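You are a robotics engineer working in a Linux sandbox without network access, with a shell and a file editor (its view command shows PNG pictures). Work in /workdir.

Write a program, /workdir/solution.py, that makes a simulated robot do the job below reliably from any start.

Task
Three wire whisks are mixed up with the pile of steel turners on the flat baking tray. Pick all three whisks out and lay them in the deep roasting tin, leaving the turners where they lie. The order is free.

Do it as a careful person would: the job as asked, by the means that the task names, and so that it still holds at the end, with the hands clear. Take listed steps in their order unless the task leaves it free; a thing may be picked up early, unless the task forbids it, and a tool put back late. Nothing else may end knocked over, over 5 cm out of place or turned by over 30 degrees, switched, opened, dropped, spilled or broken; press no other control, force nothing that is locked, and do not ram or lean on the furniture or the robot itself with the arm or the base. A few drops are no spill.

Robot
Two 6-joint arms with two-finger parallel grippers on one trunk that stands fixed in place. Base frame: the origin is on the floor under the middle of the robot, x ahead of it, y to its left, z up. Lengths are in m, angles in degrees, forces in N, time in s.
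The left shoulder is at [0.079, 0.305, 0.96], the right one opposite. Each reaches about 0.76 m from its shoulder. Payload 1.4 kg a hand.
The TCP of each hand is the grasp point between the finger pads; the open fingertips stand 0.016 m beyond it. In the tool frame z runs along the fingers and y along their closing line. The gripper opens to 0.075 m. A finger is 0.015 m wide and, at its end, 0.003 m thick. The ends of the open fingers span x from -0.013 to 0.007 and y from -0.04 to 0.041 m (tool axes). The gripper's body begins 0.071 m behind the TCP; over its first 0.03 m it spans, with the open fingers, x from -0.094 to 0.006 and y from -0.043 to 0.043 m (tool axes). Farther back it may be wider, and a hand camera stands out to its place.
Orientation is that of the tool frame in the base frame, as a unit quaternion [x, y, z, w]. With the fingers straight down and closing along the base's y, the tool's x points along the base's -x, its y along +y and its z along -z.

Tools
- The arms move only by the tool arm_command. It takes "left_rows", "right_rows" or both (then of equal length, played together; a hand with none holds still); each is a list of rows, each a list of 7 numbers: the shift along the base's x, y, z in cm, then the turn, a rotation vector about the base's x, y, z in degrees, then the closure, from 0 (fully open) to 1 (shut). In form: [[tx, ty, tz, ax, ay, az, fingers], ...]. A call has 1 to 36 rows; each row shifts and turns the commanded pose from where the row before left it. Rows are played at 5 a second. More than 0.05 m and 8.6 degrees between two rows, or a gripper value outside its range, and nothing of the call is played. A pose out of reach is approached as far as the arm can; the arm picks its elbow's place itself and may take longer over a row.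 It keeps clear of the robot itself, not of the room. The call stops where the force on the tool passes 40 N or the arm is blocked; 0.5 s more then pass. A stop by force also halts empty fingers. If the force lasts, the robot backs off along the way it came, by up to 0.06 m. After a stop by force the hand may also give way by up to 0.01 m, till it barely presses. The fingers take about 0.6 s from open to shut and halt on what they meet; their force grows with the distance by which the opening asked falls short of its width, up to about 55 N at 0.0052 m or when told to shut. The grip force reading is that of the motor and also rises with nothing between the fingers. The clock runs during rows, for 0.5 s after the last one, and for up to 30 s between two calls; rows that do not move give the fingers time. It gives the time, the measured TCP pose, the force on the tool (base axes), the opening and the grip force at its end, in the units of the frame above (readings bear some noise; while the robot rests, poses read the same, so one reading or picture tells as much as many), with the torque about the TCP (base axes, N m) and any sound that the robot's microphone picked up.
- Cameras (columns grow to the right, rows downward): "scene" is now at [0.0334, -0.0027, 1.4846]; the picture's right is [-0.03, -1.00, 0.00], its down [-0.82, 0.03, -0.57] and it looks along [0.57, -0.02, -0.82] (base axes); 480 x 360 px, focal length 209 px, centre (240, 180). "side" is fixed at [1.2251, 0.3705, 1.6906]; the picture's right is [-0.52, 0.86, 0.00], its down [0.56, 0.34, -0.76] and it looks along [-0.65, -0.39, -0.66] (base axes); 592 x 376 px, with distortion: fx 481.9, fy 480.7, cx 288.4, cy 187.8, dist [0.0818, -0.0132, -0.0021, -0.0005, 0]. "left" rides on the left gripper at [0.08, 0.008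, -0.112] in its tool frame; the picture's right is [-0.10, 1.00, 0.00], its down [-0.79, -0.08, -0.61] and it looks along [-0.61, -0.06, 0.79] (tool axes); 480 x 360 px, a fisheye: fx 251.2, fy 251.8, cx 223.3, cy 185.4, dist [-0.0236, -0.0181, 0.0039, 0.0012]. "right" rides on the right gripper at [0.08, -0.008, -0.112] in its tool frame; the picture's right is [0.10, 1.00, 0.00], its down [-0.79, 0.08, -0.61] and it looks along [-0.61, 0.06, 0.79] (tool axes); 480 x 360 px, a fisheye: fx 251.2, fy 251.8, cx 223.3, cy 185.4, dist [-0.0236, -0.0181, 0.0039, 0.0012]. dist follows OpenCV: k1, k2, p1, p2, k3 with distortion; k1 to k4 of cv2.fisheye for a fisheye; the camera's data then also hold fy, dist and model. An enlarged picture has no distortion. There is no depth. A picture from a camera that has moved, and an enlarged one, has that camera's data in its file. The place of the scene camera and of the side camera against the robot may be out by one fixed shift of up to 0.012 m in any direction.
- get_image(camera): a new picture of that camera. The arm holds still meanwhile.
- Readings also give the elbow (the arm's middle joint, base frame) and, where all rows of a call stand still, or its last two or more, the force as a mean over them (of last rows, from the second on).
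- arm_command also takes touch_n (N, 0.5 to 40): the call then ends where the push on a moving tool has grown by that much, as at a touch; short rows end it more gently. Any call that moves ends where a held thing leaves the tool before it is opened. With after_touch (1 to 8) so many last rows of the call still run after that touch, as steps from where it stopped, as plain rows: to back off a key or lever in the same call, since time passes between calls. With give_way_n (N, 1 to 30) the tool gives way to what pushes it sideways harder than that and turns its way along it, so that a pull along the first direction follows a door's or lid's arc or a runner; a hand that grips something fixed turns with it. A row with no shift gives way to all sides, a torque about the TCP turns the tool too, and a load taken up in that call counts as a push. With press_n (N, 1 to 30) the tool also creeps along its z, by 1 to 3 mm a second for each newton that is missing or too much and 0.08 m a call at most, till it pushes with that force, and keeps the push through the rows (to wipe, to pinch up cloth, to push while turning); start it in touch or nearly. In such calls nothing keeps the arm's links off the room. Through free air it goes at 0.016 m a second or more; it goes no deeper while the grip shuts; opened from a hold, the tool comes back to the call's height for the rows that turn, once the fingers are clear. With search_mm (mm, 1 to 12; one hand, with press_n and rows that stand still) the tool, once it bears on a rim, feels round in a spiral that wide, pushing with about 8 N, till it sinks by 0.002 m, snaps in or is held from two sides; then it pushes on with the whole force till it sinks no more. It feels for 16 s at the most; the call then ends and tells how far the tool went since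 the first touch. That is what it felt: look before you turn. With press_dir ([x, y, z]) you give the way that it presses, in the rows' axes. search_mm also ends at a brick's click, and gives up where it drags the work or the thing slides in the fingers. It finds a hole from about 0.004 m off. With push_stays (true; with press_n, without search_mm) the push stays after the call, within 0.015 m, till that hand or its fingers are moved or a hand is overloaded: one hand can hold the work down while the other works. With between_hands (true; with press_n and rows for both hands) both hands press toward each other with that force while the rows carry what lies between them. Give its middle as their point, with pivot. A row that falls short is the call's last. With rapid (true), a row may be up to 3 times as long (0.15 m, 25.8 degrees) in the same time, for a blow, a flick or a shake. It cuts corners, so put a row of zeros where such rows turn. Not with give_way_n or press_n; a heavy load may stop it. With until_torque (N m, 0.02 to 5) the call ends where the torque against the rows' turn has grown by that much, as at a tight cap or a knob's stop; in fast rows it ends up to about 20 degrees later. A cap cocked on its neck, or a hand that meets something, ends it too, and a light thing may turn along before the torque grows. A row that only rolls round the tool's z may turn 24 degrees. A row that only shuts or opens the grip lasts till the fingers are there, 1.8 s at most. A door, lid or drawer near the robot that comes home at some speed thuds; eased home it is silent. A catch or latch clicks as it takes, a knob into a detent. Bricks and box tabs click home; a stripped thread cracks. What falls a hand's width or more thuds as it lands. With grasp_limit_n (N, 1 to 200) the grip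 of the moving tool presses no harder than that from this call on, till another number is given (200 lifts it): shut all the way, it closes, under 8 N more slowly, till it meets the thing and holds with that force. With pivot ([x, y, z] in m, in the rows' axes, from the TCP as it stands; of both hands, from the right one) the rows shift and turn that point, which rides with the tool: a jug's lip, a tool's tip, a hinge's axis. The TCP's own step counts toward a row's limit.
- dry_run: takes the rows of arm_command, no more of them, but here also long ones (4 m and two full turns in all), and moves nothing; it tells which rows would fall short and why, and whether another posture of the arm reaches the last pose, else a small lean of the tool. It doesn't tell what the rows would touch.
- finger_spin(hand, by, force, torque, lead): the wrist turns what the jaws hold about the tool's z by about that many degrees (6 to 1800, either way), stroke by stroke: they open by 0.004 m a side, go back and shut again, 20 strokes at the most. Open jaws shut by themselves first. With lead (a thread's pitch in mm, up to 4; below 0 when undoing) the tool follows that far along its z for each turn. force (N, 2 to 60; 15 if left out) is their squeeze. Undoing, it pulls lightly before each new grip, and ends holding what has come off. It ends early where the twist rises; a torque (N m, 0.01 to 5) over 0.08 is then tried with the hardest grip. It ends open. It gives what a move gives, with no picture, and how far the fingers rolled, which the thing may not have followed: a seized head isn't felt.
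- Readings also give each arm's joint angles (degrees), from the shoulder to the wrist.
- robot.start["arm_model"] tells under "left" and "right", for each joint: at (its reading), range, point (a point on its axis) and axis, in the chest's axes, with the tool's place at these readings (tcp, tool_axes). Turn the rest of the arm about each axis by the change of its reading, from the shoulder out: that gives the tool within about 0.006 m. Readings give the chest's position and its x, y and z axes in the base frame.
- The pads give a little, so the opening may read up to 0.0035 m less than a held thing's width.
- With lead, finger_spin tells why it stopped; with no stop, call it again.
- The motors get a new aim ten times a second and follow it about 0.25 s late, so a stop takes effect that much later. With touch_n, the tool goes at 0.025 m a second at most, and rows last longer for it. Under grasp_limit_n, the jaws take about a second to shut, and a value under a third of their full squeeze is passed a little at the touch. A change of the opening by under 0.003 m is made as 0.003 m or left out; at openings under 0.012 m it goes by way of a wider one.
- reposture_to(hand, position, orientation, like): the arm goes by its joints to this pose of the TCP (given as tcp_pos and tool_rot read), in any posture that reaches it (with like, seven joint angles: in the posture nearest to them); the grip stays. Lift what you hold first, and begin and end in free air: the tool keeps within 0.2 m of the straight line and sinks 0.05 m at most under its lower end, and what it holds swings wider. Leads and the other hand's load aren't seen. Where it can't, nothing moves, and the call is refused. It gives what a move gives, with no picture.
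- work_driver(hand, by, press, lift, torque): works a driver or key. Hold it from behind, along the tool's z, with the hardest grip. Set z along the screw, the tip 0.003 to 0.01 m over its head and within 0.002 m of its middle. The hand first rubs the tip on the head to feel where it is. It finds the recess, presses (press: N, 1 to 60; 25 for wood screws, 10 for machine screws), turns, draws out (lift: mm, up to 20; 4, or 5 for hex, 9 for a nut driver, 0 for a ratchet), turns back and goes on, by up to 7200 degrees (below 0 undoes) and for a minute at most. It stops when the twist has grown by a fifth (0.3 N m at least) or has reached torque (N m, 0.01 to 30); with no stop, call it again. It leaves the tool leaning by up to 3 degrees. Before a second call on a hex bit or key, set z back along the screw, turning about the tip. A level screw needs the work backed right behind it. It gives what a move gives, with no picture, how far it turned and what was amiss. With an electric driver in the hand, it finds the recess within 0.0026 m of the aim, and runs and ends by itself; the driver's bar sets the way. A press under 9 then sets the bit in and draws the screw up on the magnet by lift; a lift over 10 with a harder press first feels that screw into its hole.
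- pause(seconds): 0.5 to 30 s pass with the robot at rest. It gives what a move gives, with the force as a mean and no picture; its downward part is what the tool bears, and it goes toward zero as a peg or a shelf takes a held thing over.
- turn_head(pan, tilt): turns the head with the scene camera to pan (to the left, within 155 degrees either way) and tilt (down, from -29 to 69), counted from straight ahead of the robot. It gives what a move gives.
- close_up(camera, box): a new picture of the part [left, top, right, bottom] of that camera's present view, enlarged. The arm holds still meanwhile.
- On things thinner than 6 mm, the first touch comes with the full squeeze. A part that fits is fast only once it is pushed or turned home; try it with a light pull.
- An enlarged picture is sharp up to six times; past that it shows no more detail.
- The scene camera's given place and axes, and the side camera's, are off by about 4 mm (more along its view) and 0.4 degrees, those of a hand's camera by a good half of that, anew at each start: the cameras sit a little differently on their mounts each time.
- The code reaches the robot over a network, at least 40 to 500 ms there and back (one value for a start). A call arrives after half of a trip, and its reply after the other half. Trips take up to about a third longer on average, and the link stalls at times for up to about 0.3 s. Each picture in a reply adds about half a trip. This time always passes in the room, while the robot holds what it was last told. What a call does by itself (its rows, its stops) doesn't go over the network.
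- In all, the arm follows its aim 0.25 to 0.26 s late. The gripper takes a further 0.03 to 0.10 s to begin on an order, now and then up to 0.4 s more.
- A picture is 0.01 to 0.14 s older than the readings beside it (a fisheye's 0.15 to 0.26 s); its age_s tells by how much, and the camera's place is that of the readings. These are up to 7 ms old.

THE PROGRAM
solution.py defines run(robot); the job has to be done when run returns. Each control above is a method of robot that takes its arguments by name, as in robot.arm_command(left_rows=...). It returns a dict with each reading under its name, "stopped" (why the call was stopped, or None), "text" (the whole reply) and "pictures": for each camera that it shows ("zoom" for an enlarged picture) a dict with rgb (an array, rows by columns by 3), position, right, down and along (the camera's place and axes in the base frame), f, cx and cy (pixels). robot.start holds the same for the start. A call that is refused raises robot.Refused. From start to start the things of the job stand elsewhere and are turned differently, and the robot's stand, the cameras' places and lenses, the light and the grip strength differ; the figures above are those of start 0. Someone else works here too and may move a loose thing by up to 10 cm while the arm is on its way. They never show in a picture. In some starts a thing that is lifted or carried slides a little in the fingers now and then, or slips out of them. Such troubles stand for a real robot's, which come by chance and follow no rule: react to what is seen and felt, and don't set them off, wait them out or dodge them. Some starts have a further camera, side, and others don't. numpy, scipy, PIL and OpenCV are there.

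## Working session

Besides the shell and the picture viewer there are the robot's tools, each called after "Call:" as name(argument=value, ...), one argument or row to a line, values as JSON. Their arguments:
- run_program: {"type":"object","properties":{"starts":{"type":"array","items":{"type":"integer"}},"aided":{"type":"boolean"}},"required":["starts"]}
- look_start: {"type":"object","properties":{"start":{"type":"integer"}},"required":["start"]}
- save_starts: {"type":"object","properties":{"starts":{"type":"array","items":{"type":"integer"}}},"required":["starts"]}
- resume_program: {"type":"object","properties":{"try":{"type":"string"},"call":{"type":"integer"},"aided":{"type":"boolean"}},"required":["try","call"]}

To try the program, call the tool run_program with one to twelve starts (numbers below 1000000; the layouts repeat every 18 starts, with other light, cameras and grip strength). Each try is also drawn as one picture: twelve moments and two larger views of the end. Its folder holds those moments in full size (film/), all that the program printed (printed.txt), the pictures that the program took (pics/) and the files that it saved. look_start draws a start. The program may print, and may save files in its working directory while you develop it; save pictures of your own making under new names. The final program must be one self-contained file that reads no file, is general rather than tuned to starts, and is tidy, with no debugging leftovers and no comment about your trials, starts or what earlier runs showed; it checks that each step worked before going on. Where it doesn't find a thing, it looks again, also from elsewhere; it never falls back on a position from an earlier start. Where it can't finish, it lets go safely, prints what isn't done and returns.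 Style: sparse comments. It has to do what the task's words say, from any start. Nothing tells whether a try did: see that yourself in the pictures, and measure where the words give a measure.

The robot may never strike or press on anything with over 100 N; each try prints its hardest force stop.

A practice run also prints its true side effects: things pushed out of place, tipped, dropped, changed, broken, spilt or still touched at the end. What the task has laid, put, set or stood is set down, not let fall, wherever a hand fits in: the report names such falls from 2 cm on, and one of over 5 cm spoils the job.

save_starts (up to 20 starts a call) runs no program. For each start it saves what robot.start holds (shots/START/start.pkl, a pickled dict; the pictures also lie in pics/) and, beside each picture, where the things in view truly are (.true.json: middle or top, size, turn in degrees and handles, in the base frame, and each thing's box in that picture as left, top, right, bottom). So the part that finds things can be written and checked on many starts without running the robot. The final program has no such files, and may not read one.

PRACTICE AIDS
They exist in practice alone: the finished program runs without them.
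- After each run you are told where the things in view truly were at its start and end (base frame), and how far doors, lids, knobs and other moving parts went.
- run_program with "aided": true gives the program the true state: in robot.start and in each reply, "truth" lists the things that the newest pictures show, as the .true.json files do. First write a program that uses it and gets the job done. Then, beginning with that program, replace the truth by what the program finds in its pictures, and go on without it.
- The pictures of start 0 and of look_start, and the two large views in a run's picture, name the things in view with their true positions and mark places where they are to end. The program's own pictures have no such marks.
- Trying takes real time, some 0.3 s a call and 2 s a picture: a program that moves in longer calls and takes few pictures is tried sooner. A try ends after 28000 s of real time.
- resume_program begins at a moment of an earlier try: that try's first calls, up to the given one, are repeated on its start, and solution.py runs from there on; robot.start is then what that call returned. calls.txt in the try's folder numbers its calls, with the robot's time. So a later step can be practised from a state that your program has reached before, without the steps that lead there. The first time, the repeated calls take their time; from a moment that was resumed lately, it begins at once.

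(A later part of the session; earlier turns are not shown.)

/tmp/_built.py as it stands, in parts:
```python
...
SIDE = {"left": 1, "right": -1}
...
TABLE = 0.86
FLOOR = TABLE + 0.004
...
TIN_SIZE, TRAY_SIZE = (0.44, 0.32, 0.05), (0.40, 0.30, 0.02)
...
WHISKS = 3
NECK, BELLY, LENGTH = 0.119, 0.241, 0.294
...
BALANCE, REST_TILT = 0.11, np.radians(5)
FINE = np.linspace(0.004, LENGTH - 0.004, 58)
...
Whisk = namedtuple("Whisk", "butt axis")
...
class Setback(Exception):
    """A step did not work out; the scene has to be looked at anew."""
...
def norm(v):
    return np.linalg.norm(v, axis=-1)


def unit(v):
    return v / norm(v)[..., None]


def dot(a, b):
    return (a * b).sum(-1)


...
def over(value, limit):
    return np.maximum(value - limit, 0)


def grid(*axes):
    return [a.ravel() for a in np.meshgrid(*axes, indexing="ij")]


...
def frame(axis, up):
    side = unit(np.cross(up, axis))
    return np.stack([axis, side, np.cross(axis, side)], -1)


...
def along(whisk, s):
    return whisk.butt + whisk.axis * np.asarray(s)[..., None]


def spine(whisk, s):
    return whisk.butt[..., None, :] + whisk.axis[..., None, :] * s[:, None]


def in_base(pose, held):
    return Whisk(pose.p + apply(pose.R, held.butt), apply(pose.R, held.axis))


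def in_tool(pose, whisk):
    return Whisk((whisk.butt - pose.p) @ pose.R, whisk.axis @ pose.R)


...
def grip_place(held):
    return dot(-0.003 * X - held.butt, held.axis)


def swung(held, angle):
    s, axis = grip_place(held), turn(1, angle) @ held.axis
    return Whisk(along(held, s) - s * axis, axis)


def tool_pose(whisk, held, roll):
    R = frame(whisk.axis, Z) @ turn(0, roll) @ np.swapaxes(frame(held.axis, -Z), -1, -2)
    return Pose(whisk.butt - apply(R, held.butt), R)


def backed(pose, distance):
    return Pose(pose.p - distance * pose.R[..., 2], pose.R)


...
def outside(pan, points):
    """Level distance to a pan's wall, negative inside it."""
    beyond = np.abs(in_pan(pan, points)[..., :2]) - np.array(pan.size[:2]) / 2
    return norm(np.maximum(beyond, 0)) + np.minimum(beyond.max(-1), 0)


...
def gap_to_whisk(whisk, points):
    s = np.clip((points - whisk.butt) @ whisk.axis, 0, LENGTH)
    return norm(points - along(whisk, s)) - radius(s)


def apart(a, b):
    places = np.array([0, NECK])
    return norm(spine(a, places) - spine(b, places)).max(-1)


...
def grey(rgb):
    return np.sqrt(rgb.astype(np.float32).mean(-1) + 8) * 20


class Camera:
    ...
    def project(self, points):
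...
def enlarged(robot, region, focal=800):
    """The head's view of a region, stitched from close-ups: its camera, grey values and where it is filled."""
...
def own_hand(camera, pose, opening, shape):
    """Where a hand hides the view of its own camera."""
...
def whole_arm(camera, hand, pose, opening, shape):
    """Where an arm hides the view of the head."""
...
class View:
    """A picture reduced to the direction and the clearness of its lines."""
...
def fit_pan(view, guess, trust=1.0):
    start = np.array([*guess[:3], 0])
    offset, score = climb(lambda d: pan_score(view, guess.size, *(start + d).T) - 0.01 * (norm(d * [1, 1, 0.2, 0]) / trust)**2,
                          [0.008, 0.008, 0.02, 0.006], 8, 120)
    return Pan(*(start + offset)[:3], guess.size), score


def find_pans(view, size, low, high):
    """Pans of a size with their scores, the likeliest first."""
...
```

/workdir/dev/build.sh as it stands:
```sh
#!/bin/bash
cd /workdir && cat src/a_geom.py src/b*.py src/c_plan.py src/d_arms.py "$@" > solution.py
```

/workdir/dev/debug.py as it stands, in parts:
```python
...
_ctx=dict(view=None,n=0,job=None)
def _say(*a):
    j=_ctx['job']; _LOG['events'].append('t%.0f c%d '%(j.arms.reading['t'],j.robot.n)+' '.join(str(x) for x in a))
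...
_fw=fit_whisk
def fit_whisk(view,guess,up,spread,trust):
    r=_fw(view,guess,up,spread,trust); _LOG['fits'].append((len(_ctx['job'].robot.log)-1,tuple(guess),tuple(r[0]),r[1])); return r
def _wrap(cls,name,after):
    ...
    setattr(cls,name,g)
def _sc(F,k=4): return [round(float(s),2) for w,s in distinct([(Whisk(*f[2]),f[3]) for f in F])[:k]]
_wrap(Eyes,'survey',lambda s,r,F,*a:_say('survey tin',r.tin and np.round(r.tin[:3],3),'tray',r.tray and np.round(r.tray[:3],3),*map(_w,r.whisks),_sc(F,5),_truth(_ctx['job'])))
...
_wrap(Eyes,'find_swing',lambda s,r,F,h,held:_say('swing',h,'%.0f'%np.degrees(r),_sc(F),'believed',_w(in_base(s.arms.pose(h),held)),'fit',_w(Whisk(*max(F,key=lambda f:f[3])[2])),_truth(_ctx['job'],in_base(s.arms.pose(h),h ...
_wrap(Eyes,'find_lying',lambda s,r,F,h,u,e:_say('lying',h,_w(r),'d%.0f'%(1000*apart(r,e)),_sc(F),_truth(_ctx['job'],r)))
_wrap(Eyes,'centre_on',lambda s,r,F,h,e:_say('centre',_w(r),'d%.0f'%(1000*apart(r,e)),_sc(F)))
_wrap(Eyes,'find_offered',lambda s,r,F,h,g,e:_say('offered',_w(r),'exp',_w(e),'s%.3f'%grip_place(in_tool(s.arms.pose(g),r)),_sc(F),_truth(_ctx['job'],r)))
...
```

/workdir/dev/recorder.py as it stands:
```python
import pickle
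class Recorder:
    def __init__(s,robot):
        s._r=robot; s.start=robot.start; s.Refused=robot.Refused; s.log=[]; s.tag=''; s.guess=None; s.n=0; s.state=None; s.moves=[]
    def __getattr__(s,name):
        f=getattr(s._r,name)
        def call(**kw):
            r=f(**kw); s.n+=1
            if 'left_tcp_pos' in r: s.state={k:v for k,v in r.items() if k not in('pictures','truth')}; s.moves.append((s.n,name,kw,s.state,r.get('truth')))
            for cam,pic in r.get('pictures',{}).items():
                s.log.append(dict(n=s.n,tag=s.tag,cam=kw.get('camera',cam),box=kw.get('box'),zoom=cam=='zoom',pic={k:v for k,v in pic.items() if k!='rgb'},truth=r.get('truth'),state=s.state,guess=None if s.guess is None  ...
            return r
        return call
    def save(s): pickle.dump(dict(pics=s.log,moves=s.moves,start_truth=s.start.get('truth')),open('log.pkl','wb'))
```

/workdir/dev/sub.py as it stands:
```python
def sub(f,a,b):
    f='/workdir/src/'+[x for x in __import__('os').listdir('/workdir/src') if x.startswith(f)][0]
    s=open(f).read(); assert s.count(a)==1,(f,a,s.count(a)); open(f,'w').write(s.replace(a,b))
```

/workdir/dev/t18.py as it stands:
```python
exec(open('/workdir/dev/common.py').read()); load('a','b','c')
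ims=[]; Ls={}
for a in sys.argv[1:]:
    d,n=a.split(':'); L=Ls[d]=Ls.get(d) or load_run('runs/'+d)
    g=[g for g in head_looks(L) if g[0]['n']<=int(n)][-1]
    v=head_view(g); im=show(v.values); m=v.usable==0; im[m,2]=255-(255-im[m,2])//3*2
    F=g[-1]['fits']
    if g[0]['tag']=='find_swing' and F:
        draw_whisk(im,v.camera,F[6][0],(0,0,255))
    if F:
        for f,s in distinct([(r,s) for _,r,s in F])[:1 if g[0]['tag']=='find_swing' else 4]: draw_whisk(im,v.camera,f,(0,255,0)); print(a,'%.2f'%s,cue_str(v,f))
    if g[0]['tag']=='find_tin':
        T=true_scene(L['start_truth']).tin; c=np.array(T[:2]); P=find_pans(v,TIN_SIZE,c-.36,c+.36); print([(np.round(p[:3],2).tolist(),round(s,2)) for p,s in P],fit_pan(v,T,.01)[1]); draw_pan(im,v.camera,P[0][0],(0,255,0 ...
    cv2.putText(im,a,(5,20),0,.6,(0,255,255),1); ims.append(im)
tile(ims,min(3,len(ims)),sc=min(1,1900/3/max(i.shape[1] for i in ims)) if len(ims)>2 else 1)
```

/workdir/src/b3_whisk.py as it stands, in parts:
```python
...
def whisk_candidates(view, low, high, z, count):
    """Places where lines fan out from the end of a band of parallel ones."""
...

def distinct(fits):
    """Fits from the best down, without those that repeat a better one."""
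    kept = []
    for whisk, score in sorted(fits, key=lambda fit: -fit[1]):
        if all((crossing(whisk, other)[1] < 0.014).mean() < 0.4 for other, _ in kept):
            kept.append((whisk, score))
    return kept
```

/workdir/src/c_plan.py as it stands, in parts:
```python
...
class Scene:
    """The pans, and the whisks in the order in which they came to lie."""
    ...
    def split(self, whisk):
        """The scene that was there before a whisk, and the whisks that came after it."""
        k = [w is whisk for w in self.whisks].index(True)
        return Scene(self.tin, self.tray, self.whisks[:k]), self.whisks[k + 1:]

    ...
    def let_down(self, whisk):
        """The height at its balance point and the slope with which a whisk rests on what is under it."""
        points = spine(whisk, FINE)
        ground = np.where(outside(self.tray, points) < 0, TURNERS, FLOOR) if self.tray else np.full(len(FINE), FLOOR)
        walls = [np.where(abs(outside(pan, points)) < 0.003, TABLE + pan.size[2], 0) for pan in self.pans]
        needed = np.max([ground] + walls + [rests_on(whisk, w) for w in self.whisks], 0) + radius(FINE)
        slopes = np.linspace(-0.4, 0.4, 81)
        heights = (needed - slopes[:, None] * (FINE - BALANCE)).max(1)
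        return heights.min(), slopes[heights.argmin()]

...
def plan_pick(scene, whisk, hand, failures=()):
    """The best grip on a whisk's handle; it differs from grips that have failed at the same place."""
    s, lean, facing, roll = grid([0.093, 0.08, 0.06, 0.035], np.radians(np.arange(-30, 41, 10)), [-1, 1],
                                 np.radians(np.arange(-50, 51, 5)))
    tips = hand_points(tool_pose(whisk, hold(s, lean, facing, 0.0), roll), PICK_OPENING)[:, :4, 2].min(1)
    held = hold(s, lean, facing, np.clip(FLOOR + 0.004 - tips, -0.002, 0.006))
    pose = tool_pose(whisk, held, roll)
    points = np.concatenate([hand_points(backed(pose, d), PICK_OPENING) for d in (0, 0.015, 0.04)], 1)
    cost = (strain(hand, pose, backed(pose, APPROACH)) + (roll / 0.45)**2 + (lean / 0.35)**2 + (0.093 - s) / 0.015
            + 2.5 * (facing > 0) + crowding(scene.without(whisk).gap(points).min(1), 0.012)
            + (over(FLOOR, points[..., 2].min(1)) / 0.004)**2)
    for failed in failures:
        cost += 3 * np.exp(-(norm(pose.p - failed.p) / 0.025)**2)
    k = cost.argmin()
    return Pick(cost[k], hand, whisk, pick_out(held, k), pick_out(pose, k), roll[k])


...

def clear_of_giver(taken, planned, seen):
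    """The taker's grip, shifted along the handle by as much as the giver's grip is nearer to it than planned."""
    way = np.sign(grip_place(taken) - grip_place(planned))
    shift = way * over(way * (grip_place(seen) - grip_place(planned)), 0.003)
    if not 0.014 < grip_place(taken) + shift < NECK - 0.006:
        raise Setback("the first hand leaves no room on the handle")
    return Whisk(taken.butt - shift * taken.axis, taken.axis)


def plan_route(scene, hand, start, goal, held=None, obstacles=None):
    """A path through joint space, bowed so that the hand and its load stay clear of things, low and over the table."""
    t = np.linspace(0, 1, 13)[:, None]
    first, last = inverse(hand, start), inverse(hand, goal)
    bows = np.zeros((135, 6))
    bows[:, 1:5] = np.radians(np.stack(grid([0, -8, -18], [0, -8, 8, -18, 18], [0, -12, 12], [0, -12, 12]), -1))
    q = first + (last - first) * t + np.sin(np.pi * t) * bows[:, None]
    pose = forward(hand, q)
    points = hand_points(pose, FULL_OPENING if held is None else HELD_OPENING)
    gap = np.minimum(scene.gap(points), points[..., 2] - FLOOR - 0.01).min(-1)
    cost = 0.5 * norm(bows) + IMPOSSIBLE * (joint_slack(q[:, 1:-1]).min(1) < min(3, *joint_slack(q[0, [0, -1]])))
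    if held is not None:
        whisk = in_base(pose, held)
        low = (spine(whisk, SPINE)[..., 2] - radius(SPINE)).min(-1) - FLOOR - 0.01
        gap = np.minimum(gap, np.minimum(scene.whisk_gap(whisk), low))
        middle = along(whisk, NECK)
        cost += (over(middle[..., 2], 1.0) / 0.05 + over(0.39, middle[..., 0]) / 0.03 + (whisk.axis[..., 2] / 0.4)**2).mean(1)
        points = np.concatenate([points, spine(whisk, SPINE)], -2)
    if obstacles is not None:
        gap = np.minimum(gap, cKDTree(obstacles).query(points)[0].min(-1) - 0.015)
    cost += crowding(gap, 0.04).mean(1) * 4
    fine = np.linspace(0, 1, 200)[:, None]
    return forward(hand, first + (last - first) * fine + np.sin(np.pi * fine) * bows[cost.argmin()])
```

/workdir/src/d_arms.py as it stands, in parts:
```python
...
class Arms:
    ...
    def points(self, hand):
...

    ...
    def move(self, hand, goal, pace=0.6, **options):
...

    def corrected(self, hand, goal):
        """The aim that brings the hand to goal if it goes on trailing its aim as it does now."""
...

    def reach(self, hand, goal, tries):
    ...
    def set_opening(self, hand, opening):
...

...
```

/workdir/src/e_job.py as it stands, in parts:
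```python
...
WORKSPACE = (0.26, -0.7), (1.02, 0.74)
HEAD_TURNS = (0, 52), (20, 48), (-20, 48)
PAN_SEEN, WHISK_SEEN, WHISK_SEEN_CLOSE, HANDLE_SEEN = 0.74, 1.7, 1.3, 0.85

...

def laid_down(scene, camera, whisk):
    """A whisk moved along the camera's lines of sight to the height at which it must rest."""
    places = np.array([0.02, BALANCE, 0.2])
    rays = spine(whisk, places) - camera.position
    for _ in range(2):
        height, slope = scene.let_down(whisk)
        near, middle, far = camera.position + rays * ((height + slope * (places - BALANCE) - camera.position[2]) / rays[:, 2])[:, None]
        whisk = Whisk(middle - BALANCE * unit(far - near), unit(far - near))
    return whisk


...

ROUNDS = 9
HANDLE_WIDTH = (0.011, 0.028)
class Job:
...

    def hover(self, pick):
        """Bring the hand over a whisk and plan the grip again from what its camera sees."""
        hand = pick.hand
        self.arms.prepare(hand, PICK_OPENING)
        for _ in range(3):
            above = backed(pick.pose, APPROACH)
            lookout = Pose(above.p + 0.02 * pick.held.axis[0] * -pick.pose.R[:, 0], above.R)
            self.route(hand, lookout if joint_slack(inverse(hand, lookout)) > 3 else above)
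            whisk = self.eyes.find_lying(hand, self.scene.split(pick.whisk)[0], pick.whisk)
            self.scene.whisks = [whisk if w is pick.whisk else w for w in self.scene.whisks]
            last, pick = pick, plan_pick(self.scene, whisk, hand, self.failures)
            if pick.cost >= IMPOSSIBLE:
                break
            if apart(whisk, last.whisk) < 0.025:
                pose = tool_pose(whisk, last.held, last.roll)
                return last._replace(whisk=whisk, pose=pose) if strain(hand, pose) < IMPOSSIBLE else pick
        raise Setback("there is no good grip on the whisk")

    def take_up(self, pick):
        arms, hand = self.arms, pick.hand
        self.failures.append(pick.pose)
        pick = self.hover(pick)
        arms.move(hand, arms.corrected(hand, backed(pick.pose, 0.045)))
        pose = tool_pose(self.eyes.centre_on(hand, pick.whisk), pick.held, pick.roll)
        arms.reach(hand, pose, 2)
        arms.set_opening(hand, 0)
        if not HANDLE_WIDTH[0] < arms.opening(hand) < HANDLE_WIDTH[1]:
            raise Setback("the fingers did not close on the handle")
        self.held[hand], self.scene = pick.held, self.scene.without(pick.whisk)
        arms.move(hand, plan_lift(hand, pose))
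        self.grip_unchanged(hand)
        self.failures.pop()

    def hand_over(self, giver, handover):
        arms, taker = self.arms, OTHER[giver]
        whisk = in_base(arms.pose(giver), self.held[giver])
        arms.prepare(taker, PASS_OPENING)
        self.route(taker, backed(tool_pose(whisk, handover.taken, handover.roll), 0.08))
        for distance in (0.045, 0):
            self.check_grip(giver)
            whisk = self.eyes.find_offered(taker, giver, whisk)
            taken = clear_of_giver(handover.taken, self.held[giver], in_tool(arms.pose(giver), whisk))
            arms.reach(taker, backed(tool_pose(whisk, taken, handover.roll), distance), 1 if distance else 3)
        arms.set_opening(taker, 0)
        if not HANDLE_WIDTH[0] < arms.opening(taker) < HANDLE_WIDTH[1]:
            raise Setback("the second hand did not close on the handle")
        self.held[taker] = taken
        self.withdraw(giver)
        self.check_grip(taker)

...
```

```bash
cd /workdir && python3 - <<'E'
exec(open('dev/sub.py').read())
s=open('src/b3_whisk.py').read(); a=s.index('def distinct(')
s=s[:a]+'''def best_of(fits):
    return max(fits, key=lambda fit: fit[1])


def distinct(camera, fits):
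    """Fits from the best down, without those that cover a better one in the picture."""
    kept = []
    for whisk, score in sorted(fits, key=lambda fit: -fit[1]):
        rays = spine(whisk, FINE) - camera.position
        gaps = [cdist(unit(rays), unit(spine(other, FINE) - camera.position)).min(1) * norm(rays) for other, _ in kept]
        if all((gap < 0.012).mean() < 0.4 for gap in gaps):
            kept.append((whisk, score))
    return kept

'''
open('src/b3_whisk.py','w').write(s)
sub('c','''        walls = [np.where(abs(outside(pan, points)) < 0.003, TABLE + pan.size[2], 0) for pan in self.pans]
''','''        # A butt that only just reaches a wall is taken to lie inside it.
        walls = [np.where((abs(outside(pan, points)) < 0.003) & (FINE > 0.02), TABLE + pan.size[2], 0) for pan in self.pans]
''')
sub('c','np.clip(FLOOR + 0.004 - tips, -0.002, 0.006)','np.clip(FLOOR - tips, -0.002, 0.003)')
sub('c','(over(FLOOR, points[..., 2].min(1)) / 0.004)**2)','(over(FLOOR - 0.003, points[..., 2].min(1)) / 0.004)**2)')
s=open('src/c_plan.py').read(); a=s.index('def clear_of_giver('); b=s.index('def plan_route(')
s=s[:a]+'''def clear_of_giver(taken, planned, seen):
    """The taker's grip, shifted away from the giver's if that seems nearer than planned; half of that is camera error."""
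    s = grip_place(taken)
    way = np.sign(s - grip_place(planned))
    shifted = np.clip(s + way * over(way * (grip_place(seen) - grip_place(planned)), 0.005) / 2, 0.025, NECK - 0.012)
    if way * (shifted - grip_place(seen)) < 0.025:
        raise Setback("the first hand leaves no room on the handle")
    return Whisk(along(taken, s - shifted), taken.axis)


'''+s[b:]
open('src/c_plan.py','w').write(s)

s=open('src/e_job.py').read(); a=s.index('PAN_SEEN, WHISK_SEEN'); b=s.index('def laid_down(')
s=s[:a]+'''PAN_SEEN, WHISK_SEEN, WHISK_SEEN_CLOSE, HELD_SEEN, OFFER_SEEN = 0.74, 1.7, 1.3, 1.35, 0.85


def patch(low, high):
    low, high = np.maximum(low, WORKSPACE[0]), np.minimum(high, WORKSPACE[1])
    return np.stack(grid(*np.linspace(low, high, 25).T, [FLOOR + 0.02]), -1)


class Eyes:
    def __init__(self, robot, arms):
        self.robot, self.arms = robot, arms
        self.overview = None

    def without_arms(self, camera, values, filled):
        arms = [whole_arm(camera, hand, self.arms.pose(hand), self.arms.opening(hand), values.shape) for hand in SIDE]
        return View(camera, values, filled & ~np.any(arms, 0))

    def from_hand(self, hand, whisk):
        whole = self.robot.get_image(camera=hand)["pictures"][hand]
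        size = np.array(whole["rgb"].shape[1::-1])
        uv = Camera(whole).project(spine(whisk, np.linspace(-0.025, LENGTH + 0.025, 12)))
        uv = np.clip(uv, size / 2 - 165, size / 2 + 165)
        box = np.clip([uv.min(0) - 15, uv.max(0) + 15], 0, size)
        picture = self.robot.close_up(camera=hand, box=box.ravel().tolist())["pictures"]["zoom"]
        camera, values = Camera(picture), grey(picture["rgb"])
        return View(camera, values, ~own_hand(camera, self.arms.pose(hand), self.arms.opening(hand), values.shape))

    def survey(self, before):
        """The pans and the whisks, with the head turned other ways while something is missing."""
        tin, tray, found, pictures = None, None, [], []
        for pan, tilt in HEAD_TURNS:
            self.robot.turn_head(pan=pan, tilt=tilt)
            pictures.append(enlarged(self.robot, patch(*WORKSPACE)))
            view = self.without_arms(*pictures[-1])
            tin = tin or next((p for p, score in find_pans(view, TIN_SIZE, *WORKSPACE) if score > PAN_SEEN), None)
            tray = tray or next((p for p, score in find_pans(view, TRAY_SIZE, *WORKSPACE) if score > PAN_SEEN
                                 and not (tin and outside(tin, np.array([p.x, p.y, 0])) < 0.08)), None)
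            fits = [fit_whisk(view, guess, Z, [0.012, 0.005, 0.004, 0.04, 0.06], [0.05, 0.03, 0.01, 0.2, 0.1])
                    for guess in before + whisk_candidates(view, *WORKSPACE, FLOOR + 0.026, 12)]
            found = distinct(view.camera, found + [fit for fit in fits if fit[1] > WHISK_SEEN])[:WHISKS]
            if tin and tray and len(found) == WHISKS:
                break
        if len(pictures) > 1:
            self.robot.turn_head(pan=HEAD_TURNS[0][0], tilt=HEAD_TURNS[0][1])
        self.overview = pictures[0]

        def age(fit):
            return next((k for k, known in enumerate(before) if apart(known, fit[0]) < 0.04), WHISKS), fit[1]

        scene = Scene(tin, tray, [])
        for whisk, _ in sorted(found, key=age):
            scene.whisks.append(laid_down(scene, view.camera, whisk))
        return scene

    def find_tin(self, tin):
        """The same tin while the part of it that the arms leave in sight shows as well as in the last survey."""
        low, high = np.array([tin.x, tin.y]) - 0.36, np.array([tin.x, tin.y]) + 0.36
        view = self.without_arms(*enlarged(self.robot, patch(low, high)))
        now, before = (fit_pan(v, tin, 0.005)[1] for v in (view, self.without_arms(*self.overview)))
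        if now > before - 0.09:
            return tin
        return next((p for p, score in find_pans(view, TIN_SIZE, low, high) if score > now + 0.05
                     and np.hypot(p.x - tin.x, p.y - tin.y) < 0.13 and abs(np.cos(p.yaw - tin.yaw)) > 0.75), tin)

    def find_lying(self, hand, under, expected, least_score):
        """The whisk below a hand, if it is still about where it was."""
        view, middle = self.from_hand(hand, expected), along(expected, BALANCE)
        guesses = [expected] + whisk_candidates(view, middle[:2] - 0.3, middle[:2] + 0.3, middle[2], 5)
        fits = [fit_whisk(view, guess, Z, [0.012, 0.01, 0.001, 0.06, 0.04], [0.05, 0.05, 0.001, 0.3, 0.04]) for guess in guesses]
        for whisk, score in distinct(view.camera, fits):
            if score > least_score and apart(whisk, expected) < 0.05:
                # Lengthwise this camera is the less exact one, so a small shift is mostly its own error.
                lengthwise, sideways, _ = (along(whisk, BALANCE) - middle) @ frame(whisk.axis, Z)
                small = abs(lengthwise) < 0.04 and abs(sideways) < 0.025
                return laid_down(under, view.camera, Whisk(along(whisk, -0.7 * lengthwise * small), whisk.axis))
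        raise Setback("the whisk is not where it was")

    def centre_on(self, hand, expected, least_score):
        """A close look that corrects a lying whisk sideways only."""
        whisk, score = fit_whisk(self.from_hand(hand, expected), expected, Z, [0.004, 0.006, 0.001, 0.03, 0.03],
                                 [0.01, 0.03, 0.001, 0.2, 0.04])
        across, middle = frame(expected.axis, Z)[:, 1], along(expected, BALANCE)
        sideways = dot(along(whisk, BALANCE) - middle, across)
        if score < least_score or abs(sideways) > 0.02:
            raise Setback("the whisk has moved")
        axis = unit(expected.axis + across * dot(whisk.axis, across))
        return Whisk(middle + across * sideways - BALANCE * axis, axis)

    def find_swing(self, hand, held):
        """The angle by which a held whisk has swung between the fingers, as far as the head can see it."""
        pose = self.arms.pose(hand)
        guesses = [in_base(pose, swung(held, angle)) for angle in np.radians(np.arange(-72, 73, 12))]
        view = View(*enlarged(self.robot, np.concatenate([spine(guess, FINE) for guess in guesses])))
        whisk, score = best_of(fit_whisk(view, guess, pose.R[:, 1], [0.01, 0.007, 0.005, 0.08, 0.03],
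                                         [0.02, 0.01, 0.006, 0.3, 0.04]) for guess in guesses)
        axis = in_tool(pose, whisk).axis
        return np.arctan2(np.cross(held.axis, axis)[1], dot(held.axis, axis)) if score > HELD_SEEN else 0.0

    def find_offered(self, hand, giver, expected):
        """The whisk in the other hand; it can only have shifted in the plane between that hand's fingers."""
        view, normal = self.from_hand(hand, expected), self.arms.pose(giver).R[:, 1]
        whisk, score = best_of(fit_whisk(view, Whisk(along(expected, s), expected.axis), normal, [0.012, 0.012, 0.002, 0.1, 0.02],
                                         [0.03, 0.04, 0.002, 0.3, 0.02]) for s in (-0.015, 0, 0.015))
        return whisk if score > OFFER_SEEN else expected


'''+s[b:]
open('src/e_job.py','w').write(s)
sub('e','ROUNDS = 9','ROUNDS = 12')
sub('e','    def hover(self, pick):','    def hover(self, pick, least_score):')
sub('e','self.scene.split(pick.whisk)[0], pick.whisk)','self.scene.split(pick.whisk)[0], pick.whisk, least_score)')
sub('e','''    def take_up(self, pick):
        arms, hand = self.arms, pick.hand
        self.failures.append(pick.pose)
        pick = self.hover(pick)
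        arms.move(hand, arms.corrected(hand, backed(pick.pose, 0.045)))
        pose = tool_pose(self.eyes.centre_on(hand, pick.whisk), pick.held, pick.roll)
        arms.reach(hand, pose, 2)
        arms.set_opening(hand, 0)
        if not HANDLE_WIDTH[0] < arms.opening(hand) < HANDLE_WIDTH[1]:
            raise Setback("the fingers did not close on the handle")
''','''    def close_on_handle(self, hand, pose):
        """Grip at a pose, and a little deeper while the fingers meet nothing."""
        arms, opening = self.arms, self.arms.opening(hand)
        for deeper in (0, 0.008, 0.016):
            arms.reach(hand, backed(pose, -deeper), 2)
            arms.set_opening(hand, 0)
            width = arms.opening(hand)
            if HANDLE_WIDTH[0] < width < HANDLE_WIDTH[1]:
                return
            arms.set_opening(hand, opening)
            if width >= HANDLE_WIDTH[1]:
                break
        raise Setback("the fingers did not close on the handle")

    def take_up(self, pick):
        arms, hand = self.arms, pick.hand
        # A whisk that the head finds again after a failed try is there, however poorly the hand sees it.
        least_score = WHISK_SEEN_CLOSE - 0.2 * sum(gap_to_whisk(pick.whisk, failed.p) < 0.015 for failed in self.failures)
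        self.failures.append(pick.pose)
        pick = self.hover(pick, least_score)
        arms.move(hand, arms.corrected(hand, backed(pick.pose, 0.045)))
        pose = tool_pose(self.eyes.centre_on(hand, pick.whisk, least_score), pick.held, pick.roll)
        self.close_on_handle(hand, pose)
''')
sub('e','''            arms.reach(taker, backed(tool_pose(whisk, taken, handover.roll), distance), 1 if distance else 3)
        arms.set_opening(taker, 0)
        if not HANDLE_WIDTH[0] < arms.opening(taker) < HANDLE_WIDTH[1]:
            raise Setback("the second hand did not close on the handle")
''','''            pose = tool_pose(whisk, taken, handover.roll)
            arms.reach(taker, backed(pose, distance), 1)
        self.close_on_handle(taker, pose)
''')
s=open('dev/debug.py').read()
s=s.replace("def _sc(F,k=4): return [round(float(s),2) for w,s in distinct([(Whisk(*f[2]),f[3]) for f in F])[:k]]","def _sc(F,k=4): return [round(float(s),2) for w,s in distinct(_ctx['view'].camera,[(Whisk(*f[2]),f[3]) for f in F])[:k]]")
s=s.replace("    r=_fw(view,guess,up,spread,trust);","    _ctx['view']=view; r=_fw(view,guess,up,spread,trust);")
s=s.replace("lambda s,r,F,h,u,e:_say('lying'","lambda s,r,F,h,u,e,*a:_say('lying'").replace("lambda s,r,F,h,e:_say('centre'","lambda s,r,F,h,e,*a:_say('centre'")
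open('dev/debug.py','w').write(s)
E
sed -i 's/distinct(\[/distinct(v.camera,[/' dev/t9.py dev/t10.py dev/t18.py
sed -n '/def hand_over/,/def withdraw/p' src/e_job.py; python3 dev/t6.py | cut -c1-220 | head -8
```

```text
    def hand_over(self, giver, handover):
        arms, taker = self.arms, OTHER[giver]
        whisk = in_base(arms.pose(giver), self.held[giver])
        arms.prepare(taker, PASS_OPENING)
        self.route(taker, backed(tool_pose(whisk, handover.taken, handover.roll), 0.08))
        for distance in (0.045, 0):
            self.check_grip(giver)
            whisk = self.eyes.find_offered(taker, giver, whisk)
            taken = clear_of_giver(handover.taken, self.held[giver], in_tool(arms.pose(giver), whisk))
            pose = tool_pose(whisk, taken, handover.roll)
            arms.reach(taker, backed(pose, distance), 1)
        self.close_on_handle(taker, pose)
        self.held[taker] = taken
        self.withdraw(giver)
        self.check_grip(taker)

    def withdraw(self, hand):
0 l0.0 s0.09 f-1 z0.889 pb1 dir7 ho2 H s0.039 f-1 | l0.2 s0.09 f-1 z0.889 pb1 dir1000 ho2 H s0.039 f-1 | l0.5 s0.09 f-1 z0.889 pb1 dir1000 ho3 H s0.039 f-1
1 r4.9 s0.09 f1 z0.892 pb4 dir0 ho1004 | l0.3 s0.09 f-1 z0.889 pb1 dir1000 ho2 H s0.039 f-1 | l1.3 s0.09 f-1 z0.891 pb1 dir1000 ho2 H s0.039 f-1
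2 l0.0 s0.09 f-1 z0.889 pb1 dir5 ho3 | l0.2 s0.09 f-1 z0.889 pb1 dir13 ho4 H s0.039 f-1 | l0.3 s0.09 f-1 z0.889 pb1 dir1000 ho6 H s0.039 f-1
3 l1.3 s0.09 f-1 z0.891 pb4 dir5 ho2 | l0.2 s0.09 f-1 z0.889 pb1 dir1000 ho2 H s0.039 f-1 | l0.3 s0.09 f-1 z0.889 pb1 dir1000 ho2 H s0.039 f-1
4 l0.0 s0.09 f-1 z0.889 pb1 dir1000 ho2 H s0.039 f-1 | l0.2 s0.09 f-1 z0.889 pb1 dir1000 ho3 H s0.039 f-1 | l0.6 s0.09 f-1 z0.888 pb1 dir1000 ho4 H s0.027 f-1
5 l0.0 s0.09 f-1 z0.889 pb1 dir14 ho2 H s0.039 f-1 | l0.2 s0.09 f-1 z0.889 pb1 dir14 ho2 H s0.039 f-1 | l0.6 s0.09 f-1 z0.889 pb1 dir8 ho2 H s0.039 f-1
7 l0.9 s0.09 f-1 z0.890 pb3 dir1000 ho5 H s0.027 f-1 | l1.7 s0.09 f-1 z0.890 pb2 dir1000 ho7 H s0.027 f-1 | l2.2 s0.09 f-1 z0.890 pb2 dir1000 ho11 H s0.027 f-1
8 l0.0 s0.09 f-1 z0.889 pb1 dir1000 ho2 H s0.039 f-1 | l0.2 s0.09 f-1 z0.889 pb1 dir1000 ho3 H s0.039 f-1 | l0.5 s0.09 f-1 z0.889 pb1 dir1000 ho4 H s0.039 f-1
```

```bash
cd /workdir && dev/build.sh src/e_job.py dev/recorder.py dev/debug.py; python3 -c "import ast;ast.parse(open('solution.py').read())"; python3 -m pyflakes solution.py 2>/dev/null | head
```

```text
(no output)
```

Call:
run_program(
  starts=[19,37,55,41,59,61,62,63,64,65,66,67],
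  aided=true,
)

```text
start 19: the program ran to its end; ended at 265 s after 168 calls; force stops 0; side effects: none; picture: runs/015_start19/film.png
truly, at the start (base frame, m): whisk middle [0.641, 0.101, 0.895], turned -87.0 degrees; sheet top [0.542, -0.331, 0.864], turned -45.0 degrees; whisk middle [0.549, 0.093, 0.9], turned -90.0 degrees; whisk middle [0.444, 0.102, 0.896], turned -86.0 degrees; roasting tin middle [0.542, -0.331, 0.885], turned -45.0 degrees; turner middle [0.555, 0.192, 0.87], turned 0.0 degrees; turner middle [0.555, 0.102, 0.87], turned -180.0 degrees; baking tray middle [0.565, 0.103, 0.87], turned 0.0 degrees; turner middle [0.555, 0.012, 0.87], turned 0.0 degrees
truly, at the end (base frame, m): whisk middle [0.587, -0.214, 0.882], turned -43.0 degrees; sheet top [0.542, -0.331, 0.864], turned -45.0 degrees; whisk middle [0.564, -0.305, 0.878], turned -36.0 degrees; whisk middle [0.451, -0.374, 0.888], turned 135.0 degrees
Done: all three whisks lie in the tin.

start 37: the program ran to its end; ended at 223 s after 143 calls; force stops 0; side effects: none; picture: runs/015_start37/film.png
truly, at the start (base frame, m): whisk middle [0.641, 0.101, 0.895], turned -87.0 degrees; sheet top [0.542, -0.331, 0.864], turned -45.0 degrees; whisk middle [0.549, 0.093, 0.9], turned -90.0 degrees; whisk middle [0.444, 0.102, 0.896], turned -86.0 degrees; roasting tin middle [0.542, -0.331, 0.885], turned -45.0 degrees; turner middle [0.555, 0.192, 0.87], turned 0.0 degrees; turner middle [0.555, 0.102, 0.87], turned -180.0 degrees; baking tray middle [0.565, 0.103, 0.87], turned 0.0 degrees; turner middle [0.555, 0.012, 0.87], turned 0.0 degrees
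truly, at the end (base frame, m): whisk middle [0.576, -0.238, 0.882], turned -52.0 degrees; sheet top [0.542, -0.331, 0.864], turned -45.0 degrees; whisk middle [0.5, -0.309, 0.888], turned 135.0 degrees; whisk middle [0.437, -0.378, 0.888], turned 135.0 degrees
Done: all three whisks lie in the tin.

start 55: the program ran to its end; ended at 267 s after 151 calls; force stops 0; side effects: none; picture: runs/015_start55/film.png
truly, at the start (base frame, m): whisk middle [0.641, 0.101, 0.895], turned -87.0 degrees; sheet top [0.542, -0.331, 0.864], turned -45.0 degrees; whisk middle [0.549, 0.093, 0.9], turned -90.0 degrees; whisk middle [0.444, 0.102, 0.896], turned -86.0 degrees; roasting tin middle [0.542, -0.331, 0.885], turned -45.0 degrees; turner middle [0.555, 0.192, 0.87], turned 0.0 degrees; turner middle [0.555, 0.102, 0.87], turned -180.0 degrees; baking tray middle [0.565, 0.103, 0.87], turned 0.0 degrees; turner middle [0.555, 0.012, 0.87], turned 0.0 degrees
truly, at the end (base frame, m): whisk middle [0.58, -0.246, 0.882], turned -51.0 degrees; sheet top [0.542, -0.331, 0.864], turned -45.0 degrees; whisk middle [0.502, -0.316, 0.888], turned 135.0 degrees; whisk middle [0.436, -0.383, 0.888], turned 135.0 degrees
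Done: all three whisks lie in the tin.

start 41: the program ran to its end; ended at 356 s after 205 calls; force stops 0; side effects: sheet was pushed out of place; picture: runs/015_start41/film.png
truly, at the start (base frame, m): whisk middle [0.591, 0.305, 0.895], turned -87.0 degrees; sheet top [0.553, -0.125, 0.864], turned 166.0 degrees; whisk middle [0.499, 0.297, 0.9], turned -90.0 degrees; whisk middle [0.394, 0.306, 0.896], turned -86.0 degrees; turner middle [0.505, 0.306, 0.87], turned -180.0 degrees; baking tray middle [0.515, 0.307, 0.87], turned 0.0 degrees; turner middle [0.505, 0.396, 0.87], turned 0.0 degrees; turner middle [0.505, 0.216, 0.87], turned 0.0 degrees; roasting tin middle [0.553, -0.125, 0.885], turned 166.0 degrees
truly, at the end (base frame, m): whisk middle [0.56, -0.11, 0.882], turned -16.0 degrees; sheet top [0.541, -0.207, 0.864], turned 167.0 degrees; whisk middle [0.517, -0.283, 0.888], turned -14.0 degrees; whisk middle [0.563, -0.211, 0.888], turned -17.0 degrees
Setback: stopped in row 6 (left hand): the held thing left the tool; the commanded pose is now the measured one.
Done: all three whisks lie in the tin.

start 59: the program ran to its end; ended at 286 s after 182 calls; force stops 0; side effects: none; picture: runs/015_start59/film.png
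truly, at the start (base frame, m): whisk middle [0.591, 0.305, 0.895], turned -87.0 degrees; sheet top [0.553, -0.125, 0.864], turned 166.0 degrees; whisk middle [0.499, 0.297, 0.9], turned -90.0 degrees; whisk middle [0.394, 0.306, 0.896], turned -86.0 degrees; turner middle [0.505, 0.306, 0.87], turned -180.0 degrees; baking tray middle [0.515, 0.307, 0.87], turned 0.0 degrees; turner middle [0.505, 0.396, 0.87], turned 0.0 degrees; turner middle [0.505, 0.216, 0.87], turned 0.0 degrees; roasting tin middle [0.553, -0.125, 0.885], turned 166.0 degrees
truly, at the end (base frame, m): whisk middle [0.537, -0.026, 0.882], turned -10.0 degrees; sheet top [0.553, -0.125, 0.864], turned 166.0 degrees; whisk middle [0.56, -0.223, 0.888], turned -18.0 degrees; whisk middle [0.582, -0.11, 0.882], turned -11.0 degrees
Done: all three whisks lie in the tin.

start 61: the program ran to its end; ended at 344 s after 191 calls; force stops 0; side effects: none; picture: runs/015_start61/film.png
truly, at the start (base frame, m): whisk middle [0.591, 0.485, 0.895], turned -87.0 degrees; sheet top [0.676, 0.116, 0.864], turned 13.0 degrees; whisk middle [0.498, 0.475, 0.9], turned -90.0 degrees; whisk middle [0.393, 0.486, 0.896], turned -85.0 degrees; turner middle [0.505, 0.486, 0.87], turned -180.0 degrees; turner middle [0.505, 0.576, 0.87], turned 0.0 degrees; baking tray middle [0.515, 0.487, 0.87], turned 0.0 degrees; turner middle [0.505, 0.396, 0.87], turned 0.0 degrees
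truly, at the end (base frame, m): whisk middle [0.627, 0.212, 0.888], turned 11.0 degrees; sheet top [0.676, 0.116, 0.864], turned 13.0 degrees; whisk middle [0.662, 0.017, 0.888], turned 9.0 degrees; whisk middle [0.654, 0.1, 0.888], turned 5.0 degrees
Setback: stopped in row 8 (left hand): the held thing left the tool; the commanded pose is now the measured one.
Done: all three whisks lie in the tin.

start 62: the program ran to its end; ended at 281 s after 173 calls; force stops 0; side effects: none; picture: runs/015_start62/film.png
truly, at the start (base frame, m): whisk middle [0.591, 0.264, 0.895], turned -87.0 degrees; sheet top [0.532, -0.218, 0.864], turned -57.0 degrees; whisk middle [0.499, 0.256, 0.9], turned -90.0 degrees; whisk middle [0.394, 0.265, 0.896], turned -86.0 degrees; turner middle [0.505, 0.265, 0.87], turned -180.0 degrees; turner middle [0.505, 0.355, 0.87], turned 0.0 degrees; roasting tin middle [0.532, -0.218, 0.885], turned -57.0 degrees; baking tray middle [0.515, 0.266, 0.87], turned 0.0 degrees; turner middle [0.505, 0.175, 0.87], turned 0.0 degrees
truly, at the end (base frame, m): whisk middle [0.627, -0.152, 0.882], turned -53.0 degrees; sheet top [0.532, -0.218, 0.864], turned -57.0 degrees; whisk middle [0.586, -0.247, 0.882], turned -58.0 degrees; whisk middle [0.494, -0.309, 0.888], turned -64.0 degrees
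Done: all three whisks lie in the tin.

start 63: the program ran to its end; ended at 326 s after 177 calls; force stops 0; side effects: none; picture: runs/015_start63/film.png
truly, at the start (base frame, m): whisk middle [0.641, 0.293, 0.895], turned -87.0 degrees; sheet top [0.689, -0.145, 0.864], turned -34.0 degrees; whisk middle [0.549, 0.286, 0.9], turned -90.0 degrees; whisk middle [0.444, 0.294, 0.896], turned -85.0 degrees; turner middle [0.555, 0.294, 0.87], turned -180.0 degrees; baking tray middle [0.565, 0.295, 0.87], turned 0.0 degrees; turner middle [0.555, 0.384, 0.87], turned 0.0 degrees; turner middle [0.555, 0.204, 0.87], turned 0.0 degrees; roasting tin middle [0.689, -0.145, 0.885], turned -34.0 degrees
truly, at the end (base frame, m): whisk middle [0.722, -0.05, 0.888], turned -43.0 degrees; sheet top [0.689, -0.145, 0.864], turned -34.0 degrees; whisk middle [0.67, -0.126, 0.888], turned -38.0 degrees; whisk middle [0.633, -0.219, 0.888], turned -38.0 degrees
Done: all three whisks lie in the tin.

start 64: the program ran to its end; ended at 253 s after 128 calls; force stops 0; side effects: none; picture: runs/015_start64/film.png
truly, at the start (base frame, m): whisk middle [0.59, 0.457, 0.895], turned -87.0 degrees; sheet top [0.545, 0.02, 0.864], turned 82.0 degrees; whisk middle [0.499, 0.45, 0.9], turned -90.0 degrees; whisk middle [0.394, 0.458, 0.896], turned -86.0 degrees; turner middle [0.505, 0.368, 0.87], turned 0.0 degrees; turner middle [0.505, 0.458, 0.87], turned -180.0 degrees; baking tray middle [0.515, 0.459, 0.87], turned 0.0 degrees; roasting tin middle [0.545, 0.02, 0.885], turned 82.0 degrees; turner middle [0.505, 0.548, 0.87], turned 0.0 degrees
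truly, at the end (base frame, m): whisk middle [0.472, 0.067, 0.892], turned -95.0 degrees; sheet top [0.545, 0.02, 0.864], turned 82.0 degrees; whisk middle [0.56, 0.068, 0.888], turned 79.0 degrees; whisk middle [0.635, 0.002, 0.888], turned 82.0 degrees
Done: all three whisks lie in the tin.

start 65: the program ran to its end; ended at 296 s after 166 calls; force stops 0; side effects: none; picture: runs/015_start65/film.png
truly, at the start (base frame, m): whisk middle [0.601, 0.119, 0.895], turned -87.0 degrees; sheet top [0.554, -0.29, 0.864], turned -86.0 degrees; whisk middle [0.509, 0.112, 0.9], turned -91.0 degrees; whisk middle [0.403, 0.12, 0.896], turned -86.0 degrees; turner middle [0.515, 0.12, 0.87], turned -180.0 degrees; turner middle [0.515, 0.21, 0.87], turned 0.0 degrees; roasting tin middle [0.554, -0.29, 0.885], turned -86.0 degrees; baking tray middle [0.525, 0.121, 0.87], turned 0.0 degrees; turner middle [0.515, 0.03, 0.87], turned 0.0 degrees
truly, at the end (base frame, m): whisk middle [0.661, -0.301, 0.882], turned -84.0 degrees; sheet top [0.554, -0.29, 0.864], turned -86.0 degrees; whisk middle [0.579, -0.3, 0.882], turned -88.0 degrees; whisk middle [0.458, -0.247, 0.888], turned 91.0 degrees
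Done: all three whisks lie in the tin.

start 66: the program ran to its end; ended at 321 s after 178 calls; force stops 0; side effects: none; picture: runs/015_start66/film.png
truly, at the start (base frame, m): whisk middle [0.59, 0.08, 0.895], turned -87.0 degrees; sheet top [0.571, -0.304, 0.864], turned -16.0 degrees; whisk middle [0.499, 0.072, 0.9], turned -90.0 degrees; whisk middle [0.394, 0.081, 0.896], turned -86.0 degrees; roasting tin middle [0.571, -0.304, 0.885], turned -16.0 degrees; turner middle [0.505, 0.171, 0.87], turned 0.0 degrees; turner middle [0.505, 0.081, 0.87], turned -180.0 degrees; baking tray middle [0.515, 0.082, 0.87], turned 0.0 degrees; turner middle [0.505, -0.009, 0.87], turned 0.0 degrees
truly, at the end (base frame, m): whisk middle [0.53, -0.379, 0.882], turned -20.0 degrees; sheet top [0.571, -0.304, 0.864], turned -16.0 degrees; whisk middle [0.625, -0.214, 0.882], turned -18.0 degrees; whisk middle [0.613, -0.326, 0.888], turned -23.0 degrees
Done: all three whisks lie in the tin.

start 67: the program ran to its end; ended at 249 s after 158 calls; force stops 0; side effects: none; picture: runs/015_start67/film.png
truly, at the start (base frame, m): whisk middle [0.59, 0.091, 0.895], turned -87.0 degrees; sheet top [0.551, -0.237, 0.864], turned -180.0 degrees; whisk middle [0.5, 0.083, 0.9], turned -90.0 degrees; whisk middle [0.394, 0.092, 0.896], turned -86.0 degrees; roasting tin middle [0.551, -0.237, 0.885], turned -180.0 degrees; turner middle [0.505, 0.182, 0.87], turned 0.0 degrees; turner middle [0.505, 0.092, 0.87], turned -180.0 degrees; baking tray middle [0.515, 0.093, 0.87], turned 0.0 degrees; turner middle [0.505, 0.002, 0.87], turned 0.0 degrees
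truly, at the end (base frame, m): whisk middle [0.52, -0.145, 0.888], turned -3.0 degrees; sheet top [0.551, -0.236, 0.864], turned -180.0 degrees; whisk middle [0.559, -0.319, 0.882], turned -6.0 degrees; whisk middle [0.59, -0.221, 0.882], turned -3.0 degrees
Done: all three whisks lie in the tin.
```

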